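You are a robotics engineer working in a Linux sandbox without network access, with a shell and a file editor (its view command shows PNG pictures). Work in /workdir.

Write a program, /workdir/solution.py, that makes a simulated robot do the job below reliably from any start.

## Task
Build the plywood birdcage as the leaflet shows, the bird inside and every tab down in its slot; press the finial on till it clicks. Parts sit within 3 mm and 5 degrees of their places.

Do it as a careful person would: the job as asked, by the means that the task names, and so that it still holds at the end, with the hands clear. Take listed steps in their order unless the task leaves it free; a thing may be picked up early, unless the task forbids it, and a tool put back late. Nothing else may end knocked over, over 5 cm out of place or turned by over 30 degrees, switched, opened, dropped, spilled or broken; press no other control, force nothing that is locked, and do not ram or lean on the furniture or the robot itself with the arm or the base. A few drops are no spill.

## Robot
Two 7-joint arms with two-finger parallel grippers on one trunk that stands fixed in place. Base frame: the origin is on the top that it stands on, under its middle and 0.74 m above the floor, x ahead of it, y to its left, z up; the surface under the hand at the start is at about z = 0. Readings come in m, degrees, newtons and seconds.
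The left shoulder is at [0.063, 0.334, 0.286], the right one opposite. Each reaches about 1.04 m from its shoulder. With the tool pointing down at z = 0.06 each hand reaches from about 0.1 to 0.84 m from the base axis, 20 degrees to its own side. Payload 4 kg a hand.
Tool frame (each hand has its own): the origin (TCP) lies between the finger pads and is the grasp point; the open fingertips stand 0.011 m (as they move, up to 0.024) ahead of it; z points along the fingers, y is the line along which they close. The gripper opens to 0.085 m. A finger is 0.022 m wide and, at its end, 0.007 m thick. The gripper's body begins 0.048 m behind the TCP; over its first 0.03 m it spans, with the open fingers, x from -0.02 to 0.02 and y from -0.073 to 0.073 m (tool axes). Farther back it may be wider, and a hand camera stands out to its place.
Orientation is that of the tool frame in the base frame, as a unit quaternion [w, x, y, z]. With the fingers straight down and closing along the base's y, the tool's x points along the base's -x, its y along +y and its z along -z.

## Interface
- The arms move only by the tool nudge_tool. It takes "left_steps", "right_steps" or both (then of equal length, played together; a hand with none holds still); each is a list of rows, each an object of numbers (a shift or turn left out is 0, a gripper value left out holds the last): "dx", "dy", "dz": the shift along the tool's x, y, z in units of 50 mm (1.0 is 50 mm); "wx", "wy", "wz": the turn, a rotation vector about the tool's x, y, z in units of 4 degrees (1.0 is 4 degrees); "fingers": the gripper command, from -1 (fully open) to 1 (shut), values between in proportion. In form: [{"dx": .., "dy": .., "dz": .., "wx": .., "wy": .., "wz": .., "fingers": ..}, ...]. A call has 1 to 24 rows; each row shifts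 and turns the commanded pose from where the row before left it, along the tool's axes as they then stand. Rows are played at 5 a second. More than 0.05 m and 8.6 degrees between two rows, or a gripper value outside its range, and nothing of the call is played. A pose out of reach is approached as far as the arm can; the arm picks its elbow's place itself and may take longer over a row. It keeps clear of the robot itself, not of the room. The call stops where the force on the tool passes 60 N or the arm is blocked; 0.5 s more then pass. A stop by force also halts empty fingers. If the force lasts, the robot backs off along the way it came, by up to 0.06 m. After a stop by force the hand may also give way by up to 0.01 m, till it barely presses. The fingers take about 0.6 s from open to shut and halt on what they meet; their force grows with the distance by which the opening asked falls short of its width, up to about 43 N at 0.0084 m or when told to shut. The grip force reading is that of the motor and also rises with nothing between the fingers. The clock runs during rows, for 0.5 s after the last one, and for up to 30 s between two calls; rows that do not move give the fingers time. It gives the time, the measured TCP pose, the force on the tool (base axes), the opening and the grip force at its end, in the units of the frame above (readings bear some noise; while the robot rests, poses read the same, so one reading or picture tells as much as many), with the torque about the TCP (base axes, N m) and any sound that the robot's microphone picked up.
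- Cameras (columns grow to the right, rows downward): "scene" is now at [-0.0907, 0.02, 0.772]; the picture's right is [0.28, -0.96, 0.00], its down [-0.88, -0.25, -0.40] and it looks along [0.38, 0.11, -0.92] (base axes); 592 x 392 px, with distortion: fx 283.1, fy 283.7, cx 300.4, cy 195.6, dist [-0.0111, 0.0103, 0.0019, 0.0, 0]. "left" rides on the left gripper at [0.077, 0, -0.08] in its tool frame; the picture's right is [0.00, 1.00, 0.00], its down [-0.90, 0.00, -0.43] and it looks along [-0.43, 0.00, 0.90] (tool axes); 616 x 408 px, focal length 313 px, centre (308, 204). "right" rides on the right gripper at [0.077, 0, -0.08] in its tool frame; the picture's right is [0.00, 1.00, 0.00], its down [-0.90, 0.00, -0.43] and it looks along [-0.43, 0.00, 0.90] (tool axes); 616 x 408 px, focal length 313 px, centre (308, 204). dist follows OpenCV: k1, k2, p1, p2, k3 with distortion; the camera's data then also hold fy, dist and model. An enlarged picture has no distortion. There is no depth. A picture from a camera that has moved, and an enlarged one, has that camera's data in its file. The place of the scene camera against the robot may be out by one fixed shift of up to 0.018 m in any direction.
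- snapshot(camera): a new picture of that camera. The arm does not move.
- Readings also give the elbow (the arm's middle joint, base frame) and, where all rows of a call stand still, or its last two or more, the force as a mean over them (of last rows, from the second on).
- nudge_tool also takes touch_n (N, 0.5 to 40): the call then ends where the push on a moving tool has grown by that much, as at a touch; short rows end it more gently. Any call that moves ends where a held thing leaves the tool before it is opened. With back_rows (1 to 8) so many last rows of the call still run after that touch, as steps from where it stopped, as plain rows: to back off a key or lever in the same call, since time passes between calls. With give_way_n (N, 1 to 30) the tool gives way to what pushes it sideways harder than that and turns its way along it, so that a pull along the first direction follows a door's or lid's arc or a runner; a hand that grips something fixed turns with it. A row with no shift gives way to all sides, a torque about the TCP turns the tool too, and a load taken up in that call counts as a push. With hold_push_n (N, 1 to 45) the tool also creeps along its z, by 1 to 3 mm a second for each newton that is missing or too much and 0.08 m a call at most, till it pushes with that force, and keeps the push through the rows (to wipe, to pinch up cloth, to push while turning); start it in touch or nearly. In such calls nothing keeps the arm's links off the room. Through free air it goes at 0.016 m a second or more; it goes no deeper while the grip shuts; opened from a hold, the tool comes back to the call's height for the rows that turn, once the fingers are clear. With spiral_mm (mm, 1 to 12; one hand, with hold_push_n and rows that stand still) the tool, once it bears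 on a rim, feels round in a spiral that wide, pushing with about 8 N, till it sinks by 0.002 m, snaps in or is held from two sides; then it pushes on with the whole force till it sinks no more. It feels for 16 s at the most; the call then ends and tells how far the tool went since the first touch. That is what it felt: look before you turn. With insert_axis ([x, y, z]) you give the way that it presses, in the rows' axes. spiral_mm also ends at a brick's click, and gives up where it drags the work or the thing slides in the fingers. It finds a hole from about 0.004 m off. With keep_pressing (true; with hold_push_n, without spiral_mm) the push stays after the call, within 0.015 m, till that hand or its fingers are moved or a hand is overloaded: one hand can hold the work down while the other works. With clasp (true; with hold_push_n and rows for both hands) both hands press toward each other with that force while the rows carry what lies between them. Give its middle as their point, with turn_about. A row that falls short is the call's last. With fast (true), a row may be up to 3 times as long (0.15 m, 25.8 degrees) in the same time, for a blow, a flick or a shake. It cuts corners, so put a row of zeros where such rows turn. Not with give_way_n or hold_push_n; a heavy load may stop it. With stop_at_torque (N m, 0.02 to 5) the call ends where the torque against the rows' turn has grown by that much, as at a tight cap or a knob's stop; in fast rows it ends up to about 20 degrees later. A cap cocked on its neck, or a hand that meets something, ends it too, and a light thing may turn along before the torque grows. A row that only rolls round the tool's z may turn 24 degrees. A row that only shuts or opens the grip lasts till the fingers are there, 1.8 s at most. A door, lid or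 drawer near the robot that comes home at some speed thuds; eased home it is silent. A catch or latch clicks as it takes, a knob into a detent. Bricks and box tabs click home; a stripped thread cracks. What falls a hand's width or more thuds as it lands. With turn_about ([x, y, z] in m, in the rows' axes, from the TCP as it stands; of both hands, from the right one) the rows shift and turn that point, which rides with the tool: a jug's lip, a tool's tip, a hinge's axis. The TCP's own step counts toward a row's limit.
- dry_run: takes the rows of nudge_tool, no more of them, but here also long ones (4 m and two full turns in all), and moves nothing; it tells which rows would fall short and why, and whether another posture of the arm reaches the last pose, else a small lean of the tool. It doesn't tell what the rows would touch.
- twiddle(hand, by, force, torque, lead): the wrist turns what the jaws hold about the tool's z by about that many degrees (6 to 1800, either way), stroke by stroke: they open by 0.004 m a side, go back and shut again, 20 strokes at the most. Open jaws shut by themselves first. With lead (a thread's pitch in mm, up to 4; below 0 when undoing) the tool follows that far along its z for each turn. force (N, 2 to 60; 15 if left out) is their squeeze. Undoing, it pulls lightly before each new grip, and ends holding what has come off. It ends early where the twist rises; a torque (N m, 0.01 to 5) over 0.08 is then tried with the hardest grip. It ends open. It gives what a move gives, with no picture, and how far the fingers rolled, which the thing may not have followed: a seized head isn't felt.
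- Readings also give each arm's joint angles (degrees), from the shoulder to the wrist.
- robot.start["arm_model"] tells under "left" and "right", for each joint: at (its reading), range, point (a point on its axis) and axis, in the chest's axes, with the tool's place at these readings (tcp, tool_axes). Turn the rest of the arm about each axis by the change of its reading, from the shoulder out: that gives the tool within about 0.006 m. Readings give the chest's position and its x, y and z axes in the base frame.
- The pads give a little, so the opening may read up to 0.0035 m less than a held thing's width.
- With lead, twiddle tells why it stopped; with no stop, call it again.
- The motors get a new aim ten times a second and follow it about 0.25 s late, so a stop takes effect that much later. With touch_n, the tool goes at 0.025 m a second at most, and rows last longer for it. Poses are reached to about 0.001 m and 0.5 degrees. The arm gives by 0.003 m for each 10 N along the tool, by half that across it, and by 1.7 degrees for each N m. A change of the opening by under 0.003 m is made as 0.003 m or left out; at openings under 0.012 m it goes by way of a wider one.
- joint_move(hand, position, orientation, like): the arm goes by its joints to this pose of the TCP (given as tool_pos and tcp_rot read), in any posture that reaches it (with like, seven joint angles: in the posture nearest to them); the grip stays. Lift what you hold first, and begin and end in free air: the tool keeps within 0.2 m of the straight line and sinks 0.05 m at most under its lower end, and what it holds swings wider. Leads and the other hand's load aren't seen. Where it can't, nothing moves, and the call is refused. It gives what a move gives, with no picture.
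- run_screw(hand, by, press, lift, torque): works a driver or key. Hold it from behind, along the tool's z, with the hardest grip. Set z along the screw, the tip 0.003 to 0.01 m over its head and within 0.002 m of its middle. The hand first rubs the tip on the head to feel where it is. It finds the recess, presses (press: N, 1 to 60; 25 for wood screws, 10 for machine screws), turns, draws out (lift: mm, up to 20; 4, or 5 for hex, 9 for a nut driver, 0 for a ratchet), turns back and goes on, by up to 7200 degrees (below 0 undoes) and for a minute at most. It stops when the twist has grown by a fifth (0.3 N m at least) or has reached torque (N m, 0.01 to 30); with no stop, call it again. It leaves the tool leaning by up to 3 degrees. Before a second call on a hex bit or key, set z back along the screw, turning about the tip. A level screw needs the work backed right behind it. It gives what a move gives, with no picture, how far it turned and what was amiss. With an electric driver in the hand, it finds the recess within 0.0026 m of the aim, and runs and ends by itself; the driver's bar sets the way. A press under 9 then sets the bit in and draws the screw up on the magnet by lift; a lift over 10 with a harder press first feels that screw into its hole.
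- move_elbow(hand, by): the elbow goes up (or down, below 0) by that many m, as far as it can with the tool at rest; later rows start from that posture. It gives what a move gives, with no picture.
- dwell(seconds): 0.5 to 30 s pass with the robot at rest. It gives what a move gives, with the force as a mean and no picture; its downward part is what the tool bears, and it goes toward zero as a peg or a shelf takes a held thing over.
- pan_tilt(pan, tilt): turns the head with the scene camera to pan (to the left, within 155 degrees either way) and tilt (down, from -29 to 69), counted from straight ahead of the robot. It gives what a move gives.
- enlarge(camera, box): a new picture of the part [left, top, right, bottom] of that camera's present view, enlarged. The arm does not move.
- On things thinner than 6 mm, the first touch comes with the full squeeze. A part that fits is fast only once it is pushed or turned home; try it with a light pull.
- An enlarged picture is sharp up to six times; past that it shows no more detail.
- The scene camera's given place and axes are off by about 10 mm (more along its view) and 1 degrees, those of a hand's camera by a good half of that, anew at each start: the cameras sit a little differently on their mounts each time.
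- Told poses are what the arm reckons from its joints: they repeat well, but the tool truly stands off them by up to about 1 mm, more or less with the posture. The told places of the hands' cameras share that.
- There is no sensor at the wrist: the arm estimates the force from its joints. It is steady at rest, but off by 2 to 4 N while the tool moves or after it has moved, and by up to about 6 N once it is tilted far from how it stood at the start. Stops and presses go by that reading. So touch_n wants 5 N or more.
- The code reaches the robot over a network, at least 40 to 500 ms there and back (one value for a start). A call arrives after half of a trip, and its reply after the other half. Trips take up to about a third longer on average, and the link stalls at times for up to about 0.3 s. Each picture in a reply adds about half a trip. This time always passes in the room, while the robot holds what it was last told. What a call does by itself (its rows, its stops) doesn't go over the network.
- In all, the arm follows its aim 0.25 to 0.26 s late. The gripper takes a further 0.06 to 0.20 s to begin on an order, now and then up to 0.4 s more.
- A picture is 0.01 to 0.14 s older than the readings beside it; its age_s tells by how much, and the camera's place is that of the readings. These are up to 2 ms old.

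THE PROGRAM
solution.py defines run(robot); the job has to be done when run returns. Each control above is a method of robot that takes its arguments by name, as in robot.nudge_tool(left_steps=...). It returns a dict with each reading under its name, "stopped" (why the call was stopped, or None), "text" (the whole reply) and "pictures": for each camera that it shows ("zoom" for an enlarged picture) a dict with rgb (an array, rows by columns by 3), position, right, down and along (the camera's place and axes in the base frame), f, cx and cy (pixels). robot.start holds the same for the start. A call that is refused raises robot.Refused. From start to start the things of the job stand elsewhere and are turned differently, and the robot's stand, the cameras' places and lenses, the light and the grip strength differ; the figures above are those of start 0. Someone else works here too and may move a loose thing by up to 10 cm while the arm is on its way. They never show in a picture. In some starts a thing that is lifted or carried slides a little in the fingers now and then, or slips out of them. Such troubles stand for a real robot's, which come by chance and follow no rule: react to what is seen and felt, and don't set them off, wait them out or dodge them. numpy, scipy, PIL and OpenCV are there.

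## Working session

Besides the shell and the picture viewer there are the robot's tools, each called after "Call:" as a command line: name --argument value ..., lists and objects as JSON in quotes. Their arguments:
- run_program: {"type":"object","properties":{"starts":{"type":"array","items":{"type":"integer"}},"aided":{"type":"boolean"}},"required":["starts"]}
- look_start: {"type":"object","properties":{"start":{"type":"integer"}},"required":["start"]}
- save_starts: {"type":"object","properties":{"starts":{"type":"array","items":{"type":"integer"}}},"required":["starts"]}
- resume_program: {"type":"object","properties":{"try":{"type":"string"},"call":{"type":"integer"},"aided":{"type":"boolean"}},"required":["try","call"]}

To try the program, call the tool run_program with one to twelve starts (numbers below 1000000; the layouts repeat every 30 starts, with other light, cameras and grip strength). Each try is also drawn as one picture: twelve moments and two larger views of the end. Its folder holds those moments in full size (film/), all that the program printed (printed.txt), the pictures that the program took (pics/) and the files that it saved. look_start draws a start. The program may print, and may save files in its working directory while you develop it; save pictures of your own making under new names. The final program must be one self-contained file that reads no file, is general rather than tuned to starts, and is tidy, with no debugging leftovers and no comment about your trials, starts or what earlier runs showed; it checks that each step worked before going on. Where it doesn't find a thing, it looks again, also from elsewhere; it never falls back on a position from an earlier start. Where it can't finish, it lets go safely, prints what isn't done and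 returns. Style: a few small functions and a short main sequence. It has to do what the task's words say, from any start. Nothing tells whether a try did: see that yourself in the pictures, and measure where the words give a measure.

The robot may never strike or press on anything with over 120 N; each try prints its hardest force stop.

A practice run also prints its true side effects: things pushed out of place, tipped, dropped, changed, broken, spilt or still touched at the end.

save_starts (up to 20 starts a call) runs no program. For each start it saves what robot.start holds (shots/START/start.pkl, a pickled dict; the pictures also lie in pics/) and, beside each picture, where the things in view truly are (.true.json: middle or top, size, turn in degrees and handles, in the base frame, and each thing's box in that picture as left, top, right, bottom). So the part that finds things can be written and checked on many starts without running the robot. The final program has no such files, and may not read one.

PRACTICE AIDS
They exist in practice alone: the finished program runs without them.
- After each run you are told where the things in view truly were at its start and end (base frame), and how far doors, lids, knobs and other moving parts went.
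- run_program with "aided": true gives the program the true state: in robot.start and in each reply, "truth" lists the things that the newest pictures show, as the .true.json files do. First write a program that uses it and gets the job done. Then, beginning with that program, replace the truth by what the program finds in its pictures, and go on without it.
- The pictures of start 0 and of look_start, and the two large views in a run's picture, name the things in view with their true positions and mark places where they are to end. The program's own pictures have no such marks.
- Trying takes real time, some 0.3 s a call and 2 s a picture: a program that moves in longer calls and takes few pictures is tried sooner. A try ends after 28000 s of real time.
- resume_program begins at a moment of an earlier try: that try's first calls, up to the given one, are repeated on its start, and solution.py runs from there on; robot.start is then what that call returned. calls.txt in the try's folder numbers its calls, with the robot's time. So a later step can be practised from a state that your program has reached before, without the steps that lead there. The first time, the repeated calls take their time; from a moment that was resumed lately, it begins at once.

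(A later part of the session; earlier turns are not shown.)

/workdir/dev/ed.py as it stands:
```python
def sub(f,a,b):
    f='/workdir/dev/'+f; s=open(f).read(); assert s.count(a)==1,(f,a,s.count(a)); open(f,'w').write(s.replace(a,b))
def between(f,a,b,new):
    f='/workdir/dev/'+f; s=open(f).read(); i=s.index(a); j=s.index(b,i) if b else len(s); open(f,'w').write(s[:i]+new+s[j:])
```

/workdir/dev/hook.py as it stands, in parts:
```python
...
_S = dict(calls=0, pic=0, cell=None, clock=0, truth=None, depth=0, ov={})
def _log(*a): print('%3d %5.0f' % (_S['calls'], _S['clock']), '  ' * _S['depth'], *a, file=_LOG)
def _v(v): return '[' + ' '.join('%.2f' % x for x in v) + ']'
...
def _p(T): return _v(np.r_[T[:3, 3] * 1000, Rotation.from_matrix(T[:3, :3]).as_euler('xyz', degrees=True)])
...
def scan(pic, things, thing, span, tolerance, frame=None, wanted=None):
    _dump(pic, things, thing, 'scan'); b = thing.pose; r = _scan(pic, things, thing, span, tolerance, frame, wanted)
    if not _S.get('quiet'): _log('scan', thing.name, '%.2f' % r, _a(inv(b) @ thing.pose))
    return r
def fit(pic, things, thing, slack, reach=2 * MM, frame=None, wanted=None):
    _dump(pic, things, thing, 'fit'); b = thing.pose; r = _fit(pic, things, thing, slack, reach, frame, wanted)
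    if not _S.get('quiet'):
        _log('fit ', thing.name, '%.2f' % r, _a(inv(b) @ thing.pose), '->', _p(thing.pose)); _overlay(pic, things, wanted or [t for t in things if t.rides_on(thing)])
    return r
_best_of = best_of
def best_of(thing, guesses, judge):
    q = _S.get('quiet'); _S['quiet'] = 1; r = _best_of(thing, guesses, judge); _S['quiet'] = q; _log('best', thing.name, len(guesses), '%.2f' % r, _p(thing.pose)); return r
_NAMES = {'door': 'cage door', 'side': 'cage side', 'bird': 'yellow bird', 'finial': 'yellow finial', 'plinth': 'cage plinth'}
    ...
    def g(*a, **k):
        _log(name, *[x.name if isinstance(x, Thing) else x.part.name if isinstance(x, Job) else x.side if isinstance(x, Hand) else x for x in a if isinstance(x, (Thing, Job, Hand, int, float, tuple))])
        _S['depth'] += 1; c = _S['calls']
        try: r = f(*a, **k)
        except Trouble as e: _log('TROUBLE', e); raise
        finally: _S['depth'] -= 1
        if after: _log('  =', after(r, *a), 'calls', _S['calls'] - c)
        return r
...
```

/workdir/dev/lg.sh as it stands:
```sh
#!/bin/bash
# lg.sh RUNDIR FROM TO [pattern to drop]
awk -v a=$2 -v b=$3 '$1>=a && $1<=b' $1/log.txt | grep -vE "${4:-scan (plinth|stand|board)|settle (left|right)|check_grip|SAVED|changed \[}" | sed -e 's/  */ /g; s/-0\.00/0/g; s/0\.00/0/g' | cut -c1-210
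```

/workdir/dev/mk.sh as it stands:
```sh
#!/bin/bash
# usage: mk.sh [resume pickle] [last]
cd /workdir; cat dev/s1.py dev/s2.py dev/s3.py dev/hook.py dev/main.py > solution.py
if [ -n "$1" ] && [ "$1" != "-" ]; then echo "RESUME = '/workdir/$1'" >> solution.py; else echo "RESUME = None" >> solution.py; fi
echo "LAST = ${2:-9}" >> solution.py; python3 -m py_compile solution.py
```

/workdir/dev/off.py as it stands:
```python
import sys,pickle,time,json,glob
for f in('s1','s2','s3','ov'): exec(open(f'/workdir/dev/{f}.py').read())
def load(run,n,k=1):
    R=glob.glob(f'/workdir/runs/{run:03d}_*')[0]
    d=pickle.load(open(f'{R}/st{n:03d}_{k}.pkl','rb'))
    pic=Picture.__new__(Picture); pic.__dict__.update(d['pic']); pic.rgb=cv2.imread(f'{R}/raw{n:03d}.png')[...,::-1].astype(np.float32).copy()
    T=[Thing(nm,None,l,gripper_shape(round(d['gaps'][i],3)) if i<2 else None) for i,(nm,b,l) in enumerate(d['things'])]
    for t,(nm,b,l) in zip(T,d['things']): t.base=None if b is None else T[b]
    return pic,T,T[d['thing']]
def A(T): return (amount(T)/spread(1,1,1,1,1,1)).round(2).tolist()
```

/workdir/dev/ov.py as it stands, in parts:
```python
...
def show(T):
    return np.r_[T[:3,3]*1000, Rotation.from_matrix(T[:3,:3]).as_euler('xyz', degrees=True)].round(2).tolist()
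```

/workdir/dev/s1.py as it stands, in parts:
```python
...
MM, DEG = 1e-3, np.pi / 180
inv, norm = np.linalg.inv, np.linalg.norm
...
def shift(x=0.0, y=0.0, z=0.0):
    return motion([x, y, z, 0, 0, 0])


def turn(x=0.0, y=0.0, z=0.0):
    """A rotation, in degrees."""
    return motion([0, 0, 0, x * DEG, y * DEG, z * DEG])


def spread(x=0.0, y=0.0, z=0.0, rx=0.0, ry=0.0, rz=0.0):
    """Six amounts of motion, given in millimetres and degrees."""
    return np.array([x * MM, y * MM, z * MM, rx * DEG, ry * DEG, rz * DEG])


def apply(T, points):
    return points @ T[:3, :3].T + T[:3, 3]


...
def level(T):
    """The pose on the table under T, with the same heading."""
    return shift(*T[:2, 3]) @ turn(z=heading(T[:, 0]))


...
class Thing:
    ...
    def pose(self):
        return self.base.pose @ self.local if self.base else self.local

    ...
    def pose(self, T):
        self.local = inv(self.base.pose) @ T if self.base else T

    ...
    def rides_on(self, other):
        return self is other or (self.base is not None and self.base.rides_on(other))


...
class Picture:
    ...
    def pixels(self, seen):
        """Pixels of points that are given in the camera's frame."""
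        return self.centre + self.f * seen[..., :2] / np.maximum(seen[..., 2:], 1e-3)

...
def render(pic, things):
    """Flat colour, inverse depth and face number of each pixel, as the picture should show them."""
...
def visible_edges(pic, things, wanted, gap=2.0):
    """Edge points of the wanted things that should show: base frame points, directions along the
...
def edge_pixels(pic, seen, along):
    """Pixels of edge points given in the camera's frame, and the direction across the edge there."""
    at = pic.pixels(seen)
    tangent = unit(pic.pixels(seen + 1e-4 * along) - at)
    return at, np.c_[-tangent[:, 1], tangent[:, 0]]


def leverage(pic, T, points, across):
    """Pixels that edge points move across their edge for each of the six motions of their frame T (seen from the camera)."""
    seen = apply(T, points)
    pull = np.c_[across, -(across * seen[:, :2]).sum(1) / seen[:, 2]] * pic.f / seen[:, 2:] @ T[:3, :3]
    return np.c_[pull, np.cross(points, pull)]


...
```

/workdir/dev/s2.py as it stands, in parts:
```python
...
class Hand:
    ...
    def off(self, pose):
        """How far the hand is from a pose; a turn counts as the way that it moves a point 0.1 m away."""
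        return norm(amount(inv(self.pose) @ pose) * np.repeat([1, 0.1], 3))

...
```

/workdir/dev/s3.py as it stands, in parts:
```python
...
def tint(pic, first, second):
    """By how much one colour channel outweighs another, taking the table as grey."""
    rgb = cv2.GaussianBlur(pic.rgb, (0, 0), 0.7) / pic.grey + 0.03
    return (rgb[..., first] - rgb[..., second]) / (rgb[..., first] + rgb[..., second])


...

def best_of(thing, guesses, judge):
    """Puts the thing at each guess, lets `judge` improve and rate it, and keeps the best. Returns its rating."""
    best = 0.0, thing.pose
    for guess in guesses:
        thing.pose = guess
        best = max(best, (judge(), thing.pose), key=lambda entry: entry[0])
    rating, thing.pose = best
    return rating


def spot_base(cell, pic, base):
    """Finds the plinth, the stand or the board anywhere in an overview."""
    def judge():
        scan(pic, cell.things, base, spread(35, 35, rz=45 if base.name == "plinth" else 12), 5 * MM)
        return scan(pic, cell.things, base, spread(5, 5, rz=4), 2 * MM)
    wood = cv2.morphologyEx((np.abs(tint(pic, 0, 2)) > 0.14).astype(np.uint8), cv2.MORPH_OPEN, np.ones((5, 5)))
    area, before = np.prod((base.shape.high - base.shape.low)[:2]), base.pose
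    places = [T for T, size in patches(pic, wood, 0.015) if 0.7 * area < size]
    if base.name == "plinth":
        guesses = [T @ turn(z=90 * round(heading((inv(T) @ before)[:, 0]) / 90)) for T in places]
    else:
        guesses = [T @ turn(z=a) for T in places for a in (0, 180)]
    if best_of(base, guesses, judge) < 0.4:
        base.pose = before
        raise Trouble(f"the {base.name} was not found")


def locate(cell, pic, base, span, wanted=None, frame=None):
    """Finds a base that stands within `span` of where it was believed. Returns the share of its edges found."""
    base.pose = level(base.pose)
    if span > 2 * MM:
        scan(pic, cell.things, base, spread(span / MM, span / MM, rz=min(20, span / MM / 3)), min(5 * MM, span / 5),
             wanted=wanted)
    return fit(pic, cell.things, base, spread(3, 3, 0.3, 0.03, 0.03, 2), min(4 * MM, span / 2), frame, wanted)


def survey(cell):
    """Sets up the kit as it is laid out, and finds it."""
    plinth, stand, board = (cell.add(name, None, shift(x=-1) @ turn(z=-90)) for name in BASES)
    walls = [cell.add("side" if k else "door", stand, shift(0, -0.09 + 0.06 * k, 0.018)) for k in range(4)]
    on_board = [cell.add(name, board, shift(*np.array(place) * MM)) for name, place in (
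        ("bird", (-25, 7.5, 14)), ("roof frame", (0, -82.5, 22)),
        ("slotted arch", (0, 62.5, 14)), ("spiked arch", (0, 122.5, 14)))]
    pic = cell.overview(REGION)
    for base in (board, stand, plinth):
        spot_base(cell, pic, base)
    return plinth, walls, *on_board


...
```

Call:
run_program --starts '[2]' --aided true

```text
start 2: the program crashed; ended at 170 s after 98 calls; force stops 0; side effects: cage side is still touched; picture: runs/020_start2/film.png
truly, at the start (base frame, m): cage plinth middle [0.249, 0.085, 0.009], turned -171.0 degrees; cage door middle [0.248, 0.294, 0.06], turned -98.0 degrees; cage side middle [0.308, 0.285, 0.06], turned -98.0 degrees; cage side middle [0.367, 0.276, 0.06], turned -98.0 degrees; cage side middle [0.426, 0.268, 0.06], turned -98.0 degrees; yellow bird middle [0.298, -0.064, 0.04], turned -88.0 degrees; roof frame middle [0.209, -0.093, 0.025], turned -88.0 degrees; slotted arch middle [0.354, -0.088, 0.035], turned -88.0 degrees; spiked arch middle [0.414, -0.086, 0.04], turned -88.0 degrees; yellow finial middle [0.496, -0.203, 0.008], turned 108.0 degrees; slotted stand middle [0.337, 0.281, 0.009], turned -98.0 degrees; birdcage leaflet middle [0.621, 0.073, 0.133], turned -84.0 degrees; parts board middle [0.291, -0.09, 0.011], turned -88.0 degrees; button tin middle [0.383, 0.65, 0.008], turned -110.0 degrees; dark arm middle [0.388, -0.318, 0.008], turned 0.0 degrees; tape dispenser middle [0.678, 0.58, 0.036], turned -76.0 degrees
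truly, at the end (base frame, m): cage plinth middle [0.249, 0.085, 0.009], turned -171.0 degrees; cage door middle [0.249, 0.294, 0.06], turned -98.0 degrees; cage side middle [0.308, 0.285, 0.06], turned -98.0 degrees; cage side middle [0.256, 0.043, 0.194], turned -171.0 degrees; cage side middle [0.207, 0.079, 0.06], turned 99.0 degrees; yellow bird middle [0.249, 0.086, 0.044], turned -80.0 degrees; roof frame middle [0.209, -0.093, 0.025], turned -88.0 degrees; slotted arch middle [0.354, -0.088, 0.035], turned -88.0 degrees; spiked arch middle [0.414, -0.086, 0.04], turned -88.0 degrees; yellow finial middle [0.496, -0.203, 0.008], turned 108.0 degrees; parts board middle [0.291, -0.09, 0.011], turned -88.0 degrees; slotted stand middle [0.338, 0.281, 0.009], turned -98.0 degrees; winder foot middle [0.368, -0.623, 0.01], turned -90.0 degrees; cross foot middle [0.368, -0.448, 0.01], turned 0.0 degrees; birdcage leaflet middle [0.621, 0.073, 0.133], turned -84.0 degrees; pale arm middle [0.388, -0.383, 0.008], turned 0.0 degrees
truly, parts that move: pink mailer right front ear turns from 90 (shut) to 0 (open) degrees: -0 at the start, -0 to -0 on the way, -0 at the end
Traceback (most recent call last):
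  File "solution.py", line 1103, in run
    do(cell, job)
    ~~^^^^^^^^^^^
  File "solution.py", line 977, in do
    insert(cell, hand, job, grip)
    ~~~~~~^^^^^^^^^^^^^^^^^^^^^^^
  File "solution.py", line 1058, in g
    try: r = f(*a, **k)
             ~^^^^^^^^^
  File "solution.py", line 937, in insert
    sight(cell, hand, job.base, 0.12)
    ~~~~~^^^^^^^^^^^^^^^^^^^^^^^^^^^^
  File "solution.py", line 866, in sight
    raise Trouble(f"the {part.root.name} is not where it was")
<run_path>.Trouble: the plinth is not where it was
```

```bash
cd /workdir; dev/lg.sh runs/020_start2 40 150 'scan |fit (plinth|stand|board)|settle (left|right)|check_grip|changed \['
```

```text
 41 83 fit plinth 0.82 [-3.13 3.19 -6.42 0.35 0.36 0.26] -> [257.55 93.74 -3.42 0.35 0.36 -80.05]
 41 83 fit plinth 0.82 [0 0 0 0 0 0] -> [257.55 93.74 -3.42 0.35 0.36 -80.05]
 43 86 fit plinth 0.93 [1.15 2.28 -4.24 0.11 0.37 -0.08] -> [256.78 95.26 -4.24 0.11 0.37 -80.13]
 43 86 fit plinth 0.93 [0 0 0 0 0 0] -> [256.78 95.26 -4.24 0.11 0.37 -80.12]
 43 86 = [88.03 -2.31 -84.39 -19.24 -19.95 88.73][248.52 84.12 0 0 0 -80.56]TRUE plinth-est [0.48 0.88 0] yaw -171.0 tilt 0 calls 18
 43 86 SAVED job 0 at call 43
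 43 86 plan bird
 43 86 = right grip [0 0 58.00 180 0 180] seat [0 0 18.00 0 0 0] calls 0
 43 86 pick right bird
 46 95 fit board 0.69 [3.82 1.46 0.30 0.02 0 -1.19] -> [291.15 -90.37 0.30 0.02 0 -87.89]
 49 98 fit board 0.76 [-0.58 -0.32 1.18 0 -0.01 0.04] -> [290.81 -89.81 1.18 0 -0.01 -87.85]
 49 98 fit bird 0.87 [0.05 -0.06 0.07 -0.08 0.06 -0.09] -> [297.32 -64.59 15.24 -0.08 0.05 -87.94]
 53 104 = gap 061 inhand [-0.34 0 -0.34 0 -0.03 0] J [9.0, 40.0, -57.0, 119.0, 47.0, 47.0, -3.0] TRUE bird-est [0.57 -0.53 -1.74] yaw -88.0 tilt 0 calls 10
 53 104 insert right bird
 55 107 fit plinth 0.88 [-0.57 -0.43 0.19 0 0 0.04] -> [247.99 84.61 0.19 0 0 -80.52]
 57 109 fit plinth 0.87 [-0.06 0.33 0.38 0 0 0.09] -> [248.31 84.72 0.38 0 0 -80.43]
 57 109 fit bird 0.54 [-0.24 -0.15 -0.10 -0.03 0.19 0.04] -> [247.32 83.35 31.95 -0.21 -0.15 -80.47]
 57 109 = slid [0.05 -0.13 8.60 0.03 0.19 -0.04]TRUE bird-est [0.79 -0.57 -0.44] yaw -81.0 tilt 1 calls 0
 59 111 = [-0.12 -0.22 0.07 0.27 -0.19 0.29] calls 1
 60 113 pushed 7 [0.39 0.30 0.46 0.19 -0.11 0.13] TRUE bird-est [0.61 -0.55 -0.34] yaw -80.0 tilt 1
 60 113 = [0.39 0.30 0.46 0.19 -0.11 0.13] J [33.0, 49.0, -54.0, 101.0, 48.0, 56.0, -7.0] TRUE bird-est [0.61 -0.55 -0.34] yaw -80.0 tilt 1 calls 7
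 60 113 let_go right bird
 64 117 fit plinth 0.83 [0.30 0.22 0.31 0 -0.01 -0.11] -> [249.37 84.59 0.31 0 -0.01 -80.54]
 64 117 fit bird 0.94 [0.02 -0.20 0.86 0.13 -0.81 0.19] -> [249.18 84.54 19.67 0.13 -0.82 -80.35]
 64 117 = [0.02 -0.20 1.36 0.13 -0.81 0.19]TRUE bird-est [0.14 -0.02 -1.15] yaw -80.0 tilt 0 calls 4
 64 117 SAVED job 1 at call 64
 64 117 plan door
 64 117 = left grip [0 0 87.00 180 12.00 0] seat [0 -42.00 18.00 0 0 0] calls 0
 64 117 pick left door
 68 128 fit stand 0.76 [-0.30 -1.46 0.31 0 0 0.88] -> [338.28 282.45 0.31 0 0 81.58]
 71 132 fit stand 0.92 [-0.06 -0.52 0.60 -0.05 0 -0.03] -> [338.78 282.32 0.60 -0.05 0 81.55]
 71 132 fit door 0.98 [-0.04 -0.10 -0.02 -0.11 0.03 0.03] -> [427.88 269.04 18.66 -0.15 0.03 81.58]
 75 138 = gap 042 inhand [0.26 0 -0.52 0 0.26 0] J [-20.0, 27.0, -26.0, 115.0, -2.0, 41.0, -84.0] TRUE door-est [-178.00 25.17 -21.16] yaw -98.0 tilt 0 calls 11
 75 138 insert left door
 77 143 fit plinth 0.95 [0.28 0.79 -0.14 -0.01 -0.01 -0.16] -> [250.19 84.45 -0.14 -0.01 -0.01 -80.70]
 79 146 fit plinth 0.98 [-0.16 0.34 -0.22 0 -0.01 -0.05] -> [249.52 84.50 -0.22 0 -0.01 -80.75]
 79 146 fit door 0.66 [-0.02 -0.38 -0.03 -0.15 0.04 -0.11] -> [208.61 78.28 45.49 -0.13 0.49 -80.82]
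 79 146 = slid [0.54 0.16 -0.97 -0.12 -0.54 0.14]TRUE door-est [40.24 216.06 -27.49] yaw -98.0 tilt 0 calls 0
 82 149 = [0.04 0.30 0.02 -0.17 0.02 -0.07] calls 2
 83 151 pushed 7 [0.64 -0.05 1.52 -0.23 0.26 -0.06] TRUE door-est [40.69 217.05 -1.30] yaw -98.0 tilt 0
 83 151 = [0.64 -0.05 1.52 -0.23 0.26 -0.06] J [25.0, 38.0, -55.0, 120.0, 38.0, 57.0, -23.0] TRUE door-est [40.69 217.05 -1.30] yaw -98.0 tilt 0 calls 8
 83 151 let_go left door
 87 155 fit plinth 0.85 [0.16 0.34 -0.42 -0.02 -0.01 -0.15] -> [249.75 85.18 -0.42 -0.02 -0.01 -80.90]
 87 155 fit door 0.70 [-0.06 -0.17 -0.39 0.28 0.04 0.05] -> [208.11 78.57 18.20 0.26 0.03 -80.85]
 87 155 = [-0.06 -0.17 0.61 0.28 0.04 0.05]TRUE door-est [41.07 215.48 -0.20] yaw -98.0 tilt 0 calls 4
 87 155 SAVED job 2 at call 87
 87 155 plan side
 87 155 = left grip [0 0 87.00 180 0 180] seat [42.00 0 18.00 0 0 90] calls 0
 87 155 pick left side
 90 160 fit stand 0.71 [3.37 0.43 0.37 -0.02 -0.02 2.34] -> [338.25 280.76 0.37 -0.02 -0.02 81.67]
 92 161 fit stand 0.78 [-0.32 -0.83 0.32 -0.08 -0.06 -0.09] -> [337.84 280.50 0.32 -0.08 -0.06 81.58]
 92 161 fit side 0.67 [0.16 -0.05 -0.06 -0.01 -0.11 -0.08] -> [367.56 276.24 18.30 -0.08 -0.17 81.49]
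 96 167 = gap 042 inhand [0.85 0 0.49 0 0.18 0] J [-39.0, 37.0, -71.0, 125.0, 46.0, 52.0, 38.0] TRUE side-est [-0.73 0.04 -0.10] yaw -98.0 tilt 0 calls 9
 96 167 insert left side
 98 170 fit plinth 0.33 [2.65 -0.54 -0.12 0 0 -2.54] -> [248.71 87.42 -0.12 0 0 -86.30]
 98 170 TROUBLE the plinth is not where it was
```

```bash
cd /workdir && python3 - <<'E'
exec(open('/workdir/dev/ed.py').read())
sub('s3.py','''def best_of(''','''def likeness(pic, things, thing):
    """How well the picture shows wood and teal where the thing, with its load, has them: -1 to 1."""
    colour, _, number, firsts = render(pic, things)
    own = np.array([False] + [t.rides_on(thing) for t in things])[np.searchsorted(firsts, number, "right")]
    agreement = np.clip(tint(pic, 0, 2) / 0.1, -1, 1) * np.sign(colour[..., 0] - colour[..., 2])
    return agreement[own].sum() / max(1, own.sum())


def best_of(''')
sub('s3.py','return scan(pic, cell.things, base, spread(5, 5, rz=4), 2 * MM)','return scan(pic, cell.things, base, spread(5, 5, rz=4), 2 * MM) * likeness(pic, cell.things, base)')
sub('s3.py','judge) < 0.4:\n        base.pose = before','judge) < 0.3:\n        base.pose = before')
between('s3.py','def locate(cell','def survey','''def locate(cell, pic, base, span, wanted=None):
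    """Finds a base that stands within `span` of where it was believed. Returns the share of its edges found."""
    def judge():
        scan(pic, cell.things, base, spread(6, 6, rz=3), 1.2 * MM, wanted=wanted)
        return fit(pic, cell.things, base, spread(3, 3, 0.3, 0.03, 0.03, 2), 2.5 * MM, wanted=wanted)
    base.pose = before = level(base.pose)
    if span <= 6 * MM:
        return judge()
    scan(pic, cell.things, base, spread(span / MM, span / MM, rz=20), 5 * MM, wanted=wanted)
    return best_of(base, [before, base.pose], judge)


''')
sub('hook.py',"r = _best_of(thing, guesses, judge); _S['quiet'] = q; _log('best', thing.name, len(guesses), '%.2f' % r, _p(thing.pose))","L = []; r = _best_of(thing, guesses, lambda: (L.append(judge()), L[-1])[1]); _S['quiet'] = q; _log('best', thing.name, _v(sorted(L)[::-1][:4]), _p(thing.pose))")
E
cat > /tmp/a.py <<'E'
exec(open('/workdir/dev/off.py').read())
pic,T,_=load(20,5,1)
class C: things=T
_b=best_of
def best_of(thing,guesses,judge):
    L=[]; r=_b(thing,guesses,lambda:(L.append(judge()),L[-1])[1]); print(thing.name,np.round(L,2),show(thing.pose)); return r
for b in T[2:5]: b.pose=shift(x=-1)@turn(z=-90)
for b in T[2:5][::-1]: spot_base(C,pic,b)
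E
python3 /tmp/a.py; dev/mk.sh - 9
```

```text
board [0.19 0.7 ] [294.4, -94.62, 0.0, 0.0, 0.0, -86.69]
stand [0.07 0.04 0.37 0.56] [331.24, 270.36, 0.0, 0.0, 0.0, -97.07]
plinth [0.89 0.25 0.06 0.04 0.29] [248.45, 75.85, 0.0, 0.0, 0.0, -79.46]
```

Call:
run_program --starts '[2]' --aided true

```text
start 2: the program crashed; ended at 290 s after 197 calls; force stops 0; side effects: cage side is still touched; picture: runs/021_start2/film.png
truly, at the start (base frame, m): cage plinth middle [0.249, 0.085, 0.009], turned -171.0 degrees; cage door middle [0.248, 0.294, 0.06], turned -98.0 degrees; cage side middle [0.308, 0.285, 0.06], turned -98.0 degrees; cage side middle [0.367, 0.276, 0.06], turned -98.0 degrees; cage side middle [0.426, 0.268, 0.06], turned -98.0 degrees; yellow bird middle [0.298, -0.064, 0.04], turned -88.0 degrees; roof frame middle [0.209, -0.093, 0.025], turned -88.0 degrees; slotted arch middle [0.354, -0.088, 0.035], turned -88.0 degrees; spiked arch middle [0.414, -0.086, 0.04], turned -88.0 degrees; yellow finial middle [0.496, -0.203, 0.008], turned 108.0 degrees; slotted stand middle [0.337, 0.281, 0.009], turned -98.0 degrees; birdcage leaflet middle [0.621, 0.073, 0.133], turned -84.0 degrees; parts board middle [0.291, -0.09, 0.011], turned -88.0 degrees; button tin middle [0.383, 0.65, 0.008], turned -110.0 degrees; dark arm middle [0.388, -0.318, 0.008], turned 0.0 degrees; tape dispenser middle [0.678, 0.58, 0.036], turned -76.0 degrees
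truly, at the end (base frame, m): cage plinth middle [0.249, 0.094, 0.009], turned -168.0 degrees; cage door middle [0.208, 0.085, 0.06], turned -78.0 degrees; cage side middle [0.257, 0.053, 0.06], turned 12.0 degrees; cage side middle [0.24, 0.135, 0.06], turned -167.0 degrees; cage side middle [0.289, 0.103, 0.078], turned 102.0 degrees; yellow bird middle [0.249, 0.095, 0.044], turned -78.0 degrees; roof frame middle [0.209, -0.093, 0.025], turned -88.0 degrees; slotted arch middle [0.354, -0.088, 0.035], turned -88.0 degrees; spiked arch middle [0.414, -0.086, 0.04], turned -88.0 degrees; yellow finial middle [0.496, -0.203, 0.008], turned 108.0 degrees; slotted stand middle [0.338, 0.28, 0.009], turned -98.0 degrees; parts board middle [0.291, -0.09, 0.011], turned -88.0 degrees; birdcage leaflet middle [0.621, 0.073, 0.133], turned -84.0 degrees; winder foot middle [0.368, -0.623, 0.01], turned -90.0 degrees; cross foot middle [0.368, -0.448, 0.01], turned 0.0 degrees; pale arm middle [0.388, -0.383, 0.008], turned 0.0 degrees
truly, parts that move: pink mailer right front ear turns from 90 (shut) to 0 (open) degrees: -0 at the start, -0 to -0 on the way, -0 at the end
Traceback (most recent call last):
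  File "solution.py", line 1114, in run
    do(cell, job)
    ~~^^^^^^^^^^^
  File "solution.py", line 988, in do
    insert(cell, hand, job, grip)
    ~~~~~~^^^^^^^^^^^^^^^^^^^^^^^
  File "solution.py", line 1069, in g
    try: r = f(*a, **k)
             ~^^^^^^^^^
  File "solution.py", line 963, in insert
    raise Trouble(f"the {part.name} does not go in")
<run_path>.Trouble: the side does not go in
```

```bash
cd /workdir; sed -i 's#s/-0\\.00/0/g; s/0\\.00/0/g#s/\\([[ ]\\)-\\?0\\.00\\b/\\10/g#' dev/lg.sh; dev/lg.sh runs/021_start2 60 450 'scan |best (plinth|stand)|fit +(plinth|stand|board)|settle (left|right)|check_grip|changed \[|SAVED|plan '
```

```text
 60 115 = [-0.09 -0.32 -0.58 0.22 -0.11 0.26] calls 1
 61 117 pushed 7 [-0.02 0.08 0.82 0.22 -0.11 0.26] TRUE bird-est [0.87 -0.89 -0.57] yaw -80.0 tilt 1
 61 117 = [-0.02 0.08 0.82 0.22 -0.11 0.26] J [33.0, 49.0, -54.0, 101.0, 48.0, 56.0, -7.0] TRUE bird-est [0.87 -0.89 -0.57] yaw -80.0 tilt 1 calls 7
 61 117 let_go right bird
 65 120 fit bird 0.95 [0.04 -0.20 0.82 0.15 -0.66 0.01] -> [248.94 84.10 19.35 0.15 -0.67 -80.54]
 65 120 = [0.04 -0.20 1.32 0.15 -0.66 0.01]TRUE bird-est [0.37 -0.52 -0.84] yaw -80.0 tilt 0 calls 4
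 65 120 = right grip [0 0 87.00 180.00 -12.00 180.00] seat [0 -42.00 18.00 0 0 0] calls 0
 65 120 pick right door
 71 128 fit door 0.98 [0.09 -0.04 0.02 0.02 -0.21 0.02] -> [247.92 293.64 19.03 0 -0.28 -98.13]
 75 134 = gap 0.0042 inhand [-0.36 0 -0.41 0 0.07 0] J [51.0, 57.0, -49.0, 68.0, 45.0, 61.0, -18.0] TRUE door-est [-0.35 -0.55 -0.73] yaw -98.0 tilt 0 calls 10
 75 134 insert right door
 79 139 fit door 0.78 [0.37 -0.25 -0.25 -0.01 -0.12 0.06] -> [206.35 79.16 40.98 -0.05 -0.06 -80.23]
 79 139 = slid [-0.24 -0.23 4.71 0.02 -0.12 -0.05]TRUE door-est [0.62 -1.21 -2.98] yaw -80.0 tilt 0 calls 0
 81 141 = [0.34 -0.24 -0.53 -0.06 -0.06 0.20] calls 1
 82 144 ! nudge_tool stopped in row 10 (right hand): the force on the tool change [[-1.1, 1.1, 1.2]] []
 82 144 pushed 7 [0.07 -0.47 1.67 -0.06 -0.23 0.27] TRUE door-est [1.20 -0.36 -2.27] yaw -80.0 tilt 0
 82 144 = [0.07 -0.47 1.67 -0.06 -0.23 0.27] J [27.0, 40.0, -57.0, 114.0, 48.0, 39.0, -11.0] TRUE door-est [1.20 -0.36 -2.27] yaw -80.0 tilt 0 calls 7
 82 144 let_go right door
 86 147 fit door 0.97 [-0.11 -0.23 -0.70 0.02 -0.12 -0.36] -> [206.77 77.21 18.66 0 -0.13 -80.62]
 86 147 = [-0.11 -0.23 0.30 0.02 -0.12 -0.36]TRUE door-est [1.24 -0.30 -0.66] yaw -81.0 tilt 0 calls 4
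 86 147 = right grip [0 0 87.00 180.00 -12.00 180.00] seat [42.00 0 18.00 0 0 90.00] calls 0
 86 147 pick right side
 91 155 fit side 0.93 [0.18 0 -0.03 0.07 -0.22 0.01] -> [307.29 284.90 19.29 0.09 -0.29 -98.27]
 96 161 = gap 0.0042 inhand [0.03 0 0.02 0 0.22 0] J [46.0, 58.0, -50.0, 64.0, 45.0, 63.0, -11.0] TRUE side-est [0.66 -0.37 -1.09] yaw -98.0 tilt 0 calls 10
 96 161 insert right side
100 169 fit side 0.80 [-0.02 -0.29 -0.26 -0.05 0.06 -0.01] -> [253.85 41.61 40.81 0.05 0.13 9.78]
100 169 = slid [-0.11 -0.22 3.74 0.04 0.06 0.02]TRUE side-est [1.05 0.40 -2.81] yaw 10.0 tilt 1 calls 0
106 174 = [-0.92 0.52 0.44 0.03 0.01 -0.11] calls 5
107 176 pushed 7 [-0.49 0.12 2.44 0.02 0.02 -0.22] TRUE side-est [0.75 0.60 -2.90] yaw 10.0 tilt 0
108 178 pushed 12 [-0.65 -0.26 2.34 0.02 0.02 -0.22] TRUE side-est [0.85 1.00 -2.80] yaw 10.0 tilt 0
111 180 fit side 0.77 [0.51 -0.05 -0.13 0.10 -0.23 0.12] -> [256.11 43.34 44.54 0.19 -0.27 9.92]
111 180 = slid [-0.18 -0.20 4.10 -0.07 -0.23 -0.14]TRUE side-est [1.06 0.83 -2.54] yaw 10.0 tilt 0 calls 0
113 182 = [0.35 -0.13 0.15 0.22 -0.27 0.03] calls 1
114 184 pushed 7 [-1.07 0.45 1.75 0.23 -0.27 0.14] TRUE side-est [1.56 0.79 -2.34] yaw 10.0 tilt 0
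114 184 = [-1.07 0.45 1.75 0.23 -0.27 0.14] J [16.0, 63.0, -79.0, 98.0, 52.0, 75.0, 85.0] TRUE side-est [1.56 0.79 -2.34] yaw 10.0 tilt 0 calls 18
114 184 let_go right side
118 188 fit side 0.95 [0.14 -0.06 -0.02 -0.05 -0.15 -0.03] -> [256.72 42.25 18.79 -0.01 -0.18 10.18]
118 188 = [0.14 -0.06 0.48 -0.05 -0.15 -0.03]TRUE side-est [0.41 0.76 -0.79] yaw 10.0 tilt 0 calls 4
118 188 = right grip [0 0 87.00 180.00 -12.00 180.00] seat [-42.00 0 18.00 0 0 -90.00] calls 0
118 188 pick right side
123 197 fit side 0.64 [0.16 0.08 0.04 0.17 -0.20 0.03] -> [366.75 276.38 19.00 0.20 -0.25 -98.15]
127 203 = gap 0.0042 inhand [-0.16 0 1.29 0 0.37 0] J [42.0, 61.0, -50.0, 59.0, 44.0, 66.0, -4.0] TRUE side-est [0.37 0.33 -0.80] yaw -98.0 tilt 0 calls 9
127 203 insert right side
131 209 fit side 0.88 [0.50 -0.23 -0.12 -0.04 -0.24 0.02] -> [243.20 125.20 42.74 -0.14 0.46 -169.82]
131 209 = slid [-0.15 -0.17 2.59 0.04 0.33 -0.01]TRUE side-est [-0.89 -0.04 -1.74] yaw -170.0 tilt 1 calls 0
134 212 = [0 0.01 -0.10 -0.09 -0.12 -0.12] calls 2
135 215 ! nudge_tool stopped in row 10 (right hand): the force on the tool change [[-0.8, 0.3, 1.9]] []
135 215 pushed 7 [-0.40 -0.52 0.20 -0.09 -0.12 -0.12] TRUE side-est [0.08 0.40 -1.03] yaw -170.0 tilt 0
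135 215 = [-0.40 -0.52 0.20 -0.09 -0.12 -0.12] J [54.0, 39.0, -31.0, 99.0, 40.0, 50.0, -96.0] TRUE side-est [0.08 0.40 -1.03] yaw -170.0 tilt 0 calls 8
135 215 let_go right side
139 218 fit side 0.97 [-0.15 -0.05 -0.37 0.13 -0.16 0.05] -> [242.48 125.44 18.61 0.15 -0.21 -169.80]
139 218 = [-0.15 -0.05 0.63 0.13 -0.16 0.05]TRUE side-est [0.39 0.42 -0.61] yaw -170.0 tilt 0 calls 4
139 218 = left grip [0 0 87.00 180.00 0 180.00] seat [0 42.00 18.00 0 0 180.00] calls 0
139 218 pick left side
145 233 fit side 0.74 [0.20 0.83 0.03 0.61 -0.05 0.07] -> [427.96 267.89 18.17 0.63 -0.05 -98.26]
149 238 = gap 0.0042 inhand [-0.22 0 -0.36 0 0.17 0] J [-10.0, 26.0, -26.0, 115.0, 17.0, 42.0, -108.0] TRUE side-est [-1.06 -0.76 -20.46] yaw -98.0 tilt 0 calls 10
149 238 insert left side
154 248 fit side 0.43 [0.04 1.33 -0.12 0.60 -0.03 0.24] -> [291.26 88.28 37.14 0.59 0.84 100.54]
154 248 = slid [2.01 0.43 6.62 -0.60 0.82 -0.23]TRUE side-est [-0.57 3.04 -13.14] yaw 100.0 tilt 0 calls 0
156 250 = [-0.37 -0.31 0.12 -0.15 -0.08 -0.14] calls 1
157 252 ! nudge_tool stopped in row 4 (left hand): the force on the tool changed [[0.6, -0.3, -0.7]] []
157 252 pushed 7 [-0.22 -0.48 13.53 -0.12 0.24 -0.30] TRUE side-est [-0.77 3.21 -13.61] yaw 100.0 tilt 0
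158 253 ! nudge_tool stopped in row 3 (left hand): the force on the tool changed [[0.6, 0.1, -0.2]] []
158 253 pushed 12 [-0.28 -0.78 13.43 -0.12 0.24 -0.14] TRUE side-est [-1.07 3.21 -13.51] yaw 100.0 tilt 0
163 257 fit side 0.27 [-0.11 -0.17 -0.18 -0.10 -0.06 0] -> [291.86 97.06 54.37 -1.05 -2.28 100.25]
163 257 = slid [-0.31 -0.03 -1.31 0.10 -0.91 0]TRUE side-est [-0.41 -0.28 -25.33] yaw 100.0 tilt 1 calls 0
165 259 ! nudge_tool stopped in row 2 (left hand): the force on the tool changed [[2.1, 1.1, -2.6]] []
165 259 = [0.03 -0.94 8.19 0.06 0.13 -0.22] calls 1
166 260 ! nudge_tool stopped in row 3 (left hand): the force on the tool changed [[3.0, -0.1, -0.9]] []
166 260 pushed 7 [-0.29 -0.47 24.69 0.06 0.13 -0.22] TRUE side-est [-0.40 -0.43 -24.77] yaw 100.0 tilt 0
167 261 ! nudge_tool stopped in row 4 (left hand): the force on the tool changed [[2.8, 0.5, 0.2]] []
167 261 pushed 12 [-0.34 -0.76 24.59 0.06 0.13 -0.22] TRUE side-est [-0.70 -0.43 -24.67] yaw 100.0 tilt 0
170 264 fit side 0.46 [-0.11 0.03 -0.07 -0.07 -0.02 0.03] -> [292.04 88.73 47.62 0.26 2.73 100.92]
170 264 = slid [2.14 0.13 -4.43 0.07 1.69 -0.04]TRUE side-est [-0.85 4.27 -26.57] yaw 101.0 tilt 0 calls 0
172 266 ! nudge_tool stopped in row 2 (left hand): the force on the tool changed [[2.0, -0.1, -1.7]] []
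172 266 = [-0.21 -0.48 9.51 -0.05 0.23 -0.16] calls 1
173 267 ! nudge_tool stopped in row 3 (left hand): the force on the tool changed [[2.8, 0.4, -1.9]] []
173 267 pushed 7 [0.28 -0.58 26.59 -0.02 -0.34 -0.16] TRUE side-est [-1.22 3.72 -26.81] yaw 101.0 tilt 0
174 268 ! nudge_tool stopped in row 4 (left hand): the force on the tool changed [[2.7, 0.8, -2.2]] []
174 268 pushed 12 [0.30 -1.01 26.29 -0.03 -0.34 0] TRUE side-est [-1.63 3.62 -26.51] yaw 101.0 tilt 1
177 270 fit side 0.40 [0.01 -0.09 0.01 -0.08 0 -0.18] -> [290.00 101.61 44.68 -0.07 -2.47 100.21]
177 270 = slid [-0.52 0.03 -3.51 0.08 -0.85 0.18]TRUE side-est [-0.27 -1.81 -25.64] yaw 101.0 tilt 1 calls 0
179 272 ! nudge_tool stopped in row 2 (left hand): the force on the tool changed [[1.3, -1.5, 1.2]] []
179 272 = [-1.09 -0.46 7.82 0.17 0.27 -0.26] calls 1
180 274 ! nudge_tool stopped in row 3 (left hand): the force on the tool changed [[1.1, -0.9, 0.0]] []
180 274 pushed 7 [-0.88 -0.47 24.72 0.25 0.18 -0.19] TRUE side-est [-0.28 0.20 -24.86] yaw 101.0 tilt 0
181 275 ! nudge_tool stopped in row 3 (left hand): the force on the tool changed [[1.2, -1.0, 0.2]] []
181 275 pushed 12 [-0.57 -0.61 24.72 0.23 0.02 -0.19] TRUE side-est [-0.37 -0.01 -24.87] yaw 101.0 tilt 1
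184 277 fit side 0.48 [-0.10 0.23 -0.05 0.26 0 -0.35] -> [291.99 91.41 46.43 -0.02 2.85 100.51]
184 277 = slid [2.10 -0.16 -4.95 -0.26 2.00 0.36]TRUE side-est [-0.60 4.54 -26.38] yaw 101.0 tilt 0 calls 0
187 280 ! nudge_tool stopped in row 2 (left hand): the force on the tool changed [[1.9, -0.5, -1.7]] []
187 280 = [-0.17 -0.28 8.79 -0.23 -0.31 0.15] calls 1
188 281 ! nudge_tool stopped in row 3 (left hand): the force on the tool changed [[0.6, -0.5, -1.6]] []
188 281 pushed 7 [-0.12 -0.69 25.79 -0.31 -0.38 -0.02] TRUE side-est [-1.80 3.40 -25.92] yaw 101.0 tilt 0
189 282 ! nudge_tool stopped in row 4 (left hand): the force on the tool changed [[-0.9, -2.3, -1.3]] []
189 282 pushed 12 [0.21 -0.73 25.68 -0.32 -0.55 -0.02] TRUE side-est [-1.79 3.19 -25.81] yaw 101.0 tilt 0
192 284 fit side 0.33 [-0.42 -0.10 -0.13 0 0.28 -0.29] -> [290.97 99.77 43.91 -0.21 -0.09 100.74]
192 284 = slid [0.50 -0.11 -4.37 0 2.00 0.29]TRUE side-est [-0.83 1.33 -24.91] yaw 101.0 tilt 0 calls 0
194 287 ! nudge_tool stopped in row 2 (left hand): the force on the tool changed [[-1.4, -1.2, -1.4]] []
194 287 = [-1.67 -0.60 7.89 -0.42 0.49 0.09] calls 1
195 288 ! nudge_tool stopped in row 3 (left hand): the force on the tool changed [[-1.1, -1.7, -0.6]] []
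195 288 pushed 7 [-1.83 -0.87 24.78 -0.39 -0.08 0] TRUE side-est [-1.46 1.91 -24.91] yaw 102.0 tilt 0
196 289 ! nudge_tool stopped in row 4 (left hand): the force on the tool changed [[0.0, -0.9, -0.7]] []
196 289 pushed 12 [-1.42 -1.36 24.78 -0.39 -0.08 0] TRUE side-est [-1.86 2.41 -24.91] yaw 102.0 tilt 0
197 290 TROUBLE the side does not go in
```

```bash
cd /workdir && cat > /tmp/a.py <<'E'
exec(open('/workdir/dev/off.py').read())
ims=[]
for n,zs in ((79,(4.7,7)),(100,(3.7,6)),(154,(6.6,20)),(163,(0,24))):
    pic,T,part=load(21,n,3); hand=part.base; g=part.local
    c=int(pic.pixels(apply(inv(pic.pose),part.pose[:3,3]))[0])
    raw=(255*(pic.rgb[...,::-1].clip(0,255)/255)**.6).astype(np.uint8)
    ims.append(cv2.resize(raw[:,c-25:c+25],None,fx=2.5,fy=2.5,interpolation=cv2.INTER_CUBIC))
    for z in zs:
        part.local=g@shift(z=-z*MM)
        o=ims[-1].copy() if z==zs[0] else ims[-2].copy()
        for x,h in ((39,0),(39,90),(27,90),(27,95.8),(25.8,97),(14.2,97),(-13,90),(-14.2,97),(-25.8,97)):
          s=1 if (inv(part.pose)@pic.pose)[0,3]>0 else -1
          u=pic.pixels(apply(inv(pic.pose)@part.pose,np.array([s*x,0,h])*MM)); u=((u-(c-25,0)+.5)*2.5-.5).round().astype(int)
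          cv2.line(o,(0,u[1]),(u[0],u[1]),(0,255,0),1)
        cv2.putText(o,f'{n} {z}',(2,14),0,.5,(0,0,255))
        ims.append(o)
    ims.pop(-3)
cv2.imwrite('/tmp/m.png',np.hstack(ims))
E
python3 /tmp/a.py
```

```text
(no output)
```

View /tmp/m.png

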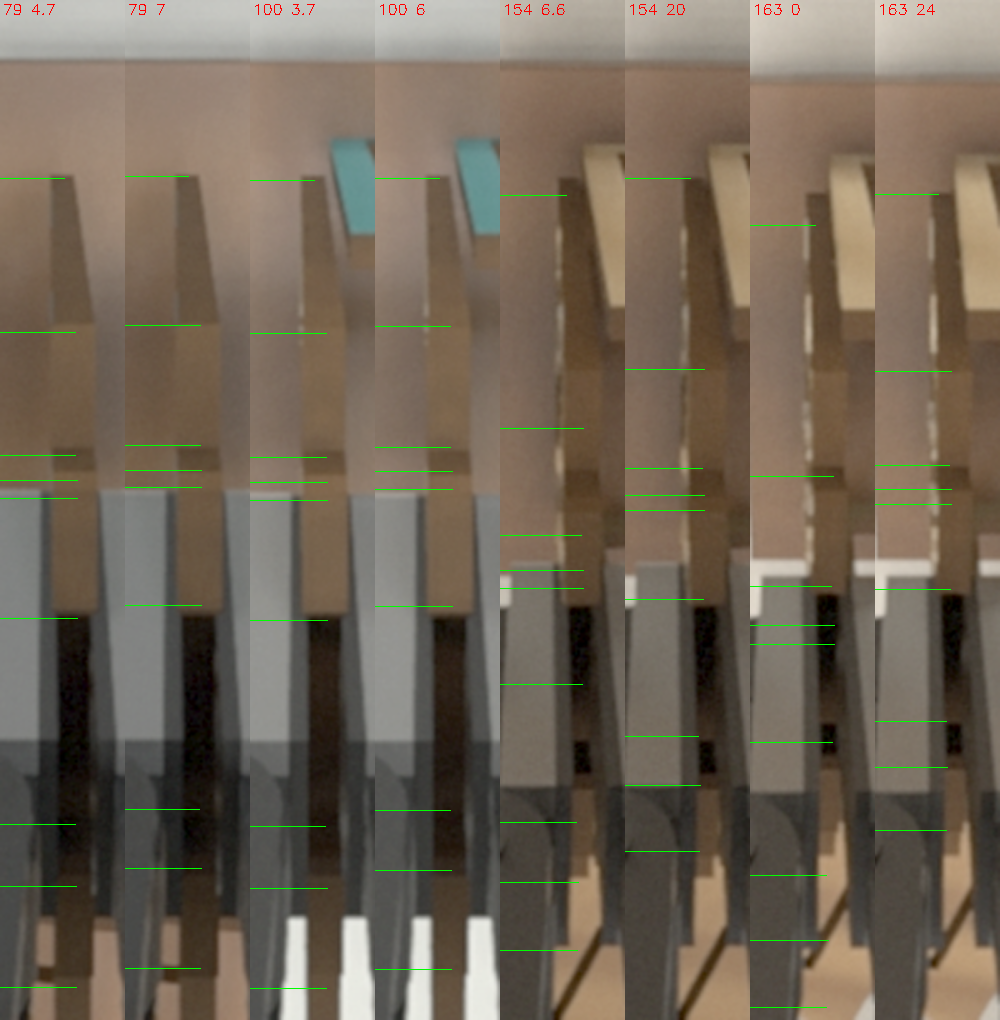

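```bash
cd /workdir && cat > /tmp/a.py <<'E'
exec(open('/workdir/dev/off.py').read())
np.set_printoptions(linewidth=200,suppress=True)
for n in (79,154):
    pic,T,part=load(21,n,3); hand=part.base; g=part.local
    frame=hand.pose; TT=inv(pic.pose)@frame; gap=max(1.5,0.5*MM*pic.f/(inv(pic.pose)@part.pose)[2,3]); print('gap',gap,pic.f)
    points,along,step=visible_edges(pic,T,[part],gap)
    seen=apply(inv(pic.pose),points); at,across=edge_pixels(pic,seen,along@pic.pose[:3,:3])
    sweep=np.abs(leverage(pic,TT,apply(inv(TT),seen),across))@spread(2,0,10,ry=2)
    k=sweep>0.25*sweep.max()
    print(np.c_[apply(inv(part.pose),points)*1000,at,across,step,sweep][k].round(1))
E
python3 /tmp/a.py
```

```text
gap 1.5 465.4
[[ 13.    1.3  90.  219.5 342.9   0.   -1.   36.4  24.8  16.   43. ]
 [ 13.    0.   90.  214.  342.9   0.   -1.   36.4  24.8  16.   43. ]
 [ 13.   -1.3  90.  208.5 342.9   0.   -1.   36.4  24.8  16.   43. ]
 [-27.    1.3  90.  220.2 189.7  -0.   -1.   37.3  25.4  16.4  35.8]
 [-27.    0.   90.  214.3 189.7  -0.   -1.   37.2  25.3  16.4  35.8]
 [-27.   -1.3  90.  208.3 189.7  -0.   -1.   37.2  25.3  16.4  35.8]
 [-39.    1.3  90.  220.5 138.4  -0.   -1.  -34.3 -23.3 -15.1  32.7]
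 [-39.    0.   90.  214.4 138.4  -0.   -1.  -34.3 -23.3 -15.1  32.7]
 [-39.   -1.3  90.  208.3 138.4  -0.   -1.  -34.2 -23.2 -15.   32.7]
 [-39.    1.3   0.  212.6  72.8  -0.   -1.   65.7  46.2  41.3  20.3]
 [-39.    0.    0.  209.3  72.8  -0.   -1.   65.7  46.2  41.3  20.3]
 [-39.   -1.3  -0.  206.   72.8  -0.   -1.   65.4  46.   41.1  20.3]]
gap 1.5 383.8
[[-13.6  -2.   96.4 242.5 293.6  -0.1   1.  -43.8 -32.6 -15.5  41.2]
 [ 13.    1.3  90.  253.7 348.2  -0.   -1.   36.6  24.9  16.1  37.8]
 [ 13.    0.   90.  248.8 348.2  -0.   -1.   36.6  24.9  16.1  37.8]
 [ 13.   -1.3  90.  244.  348.2  -0.   -1.   34.7  24.1  16.2  37.8]
 [-27.    1.3  90.  256.8 229.7  -0.   -1.   37.2  25.3  16.4  35.6]
 [-27.    0.   90.  251.1 229.7  -0.   -1.   37.2  25.3  16.4  35.6]
 [-27.   -1.3  90.  245.4 229.7  -0.   -1.   37.2  25.3  16.4  35.6]
 [-39.    1.3  90.  258.  184.7  -0.   -1.  -34.6 -23.5 -15.2  34. ]
 [-39.    0.   90.  252.  184.7  -0.   -1.  -34.6 -23.5 -15.2  34. ]
 [-39.   -1.3  90.  245.9 184.7  -0.   -1.  -34.7 -23.6 -15.3  34. ]
 [-39.    1.3   0.  247.4  81.3   0.   -1.   62.3  43.8  39.1  16.5]
 [-39.   -0.    0.  244.4  81.3   0.   -1.   62.3  43.8  39.2  16.5]
 [-39.   -1.3   0.  241.3  81.3   0.   -1.   58.4  40.1  36.8  16.5]]
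```

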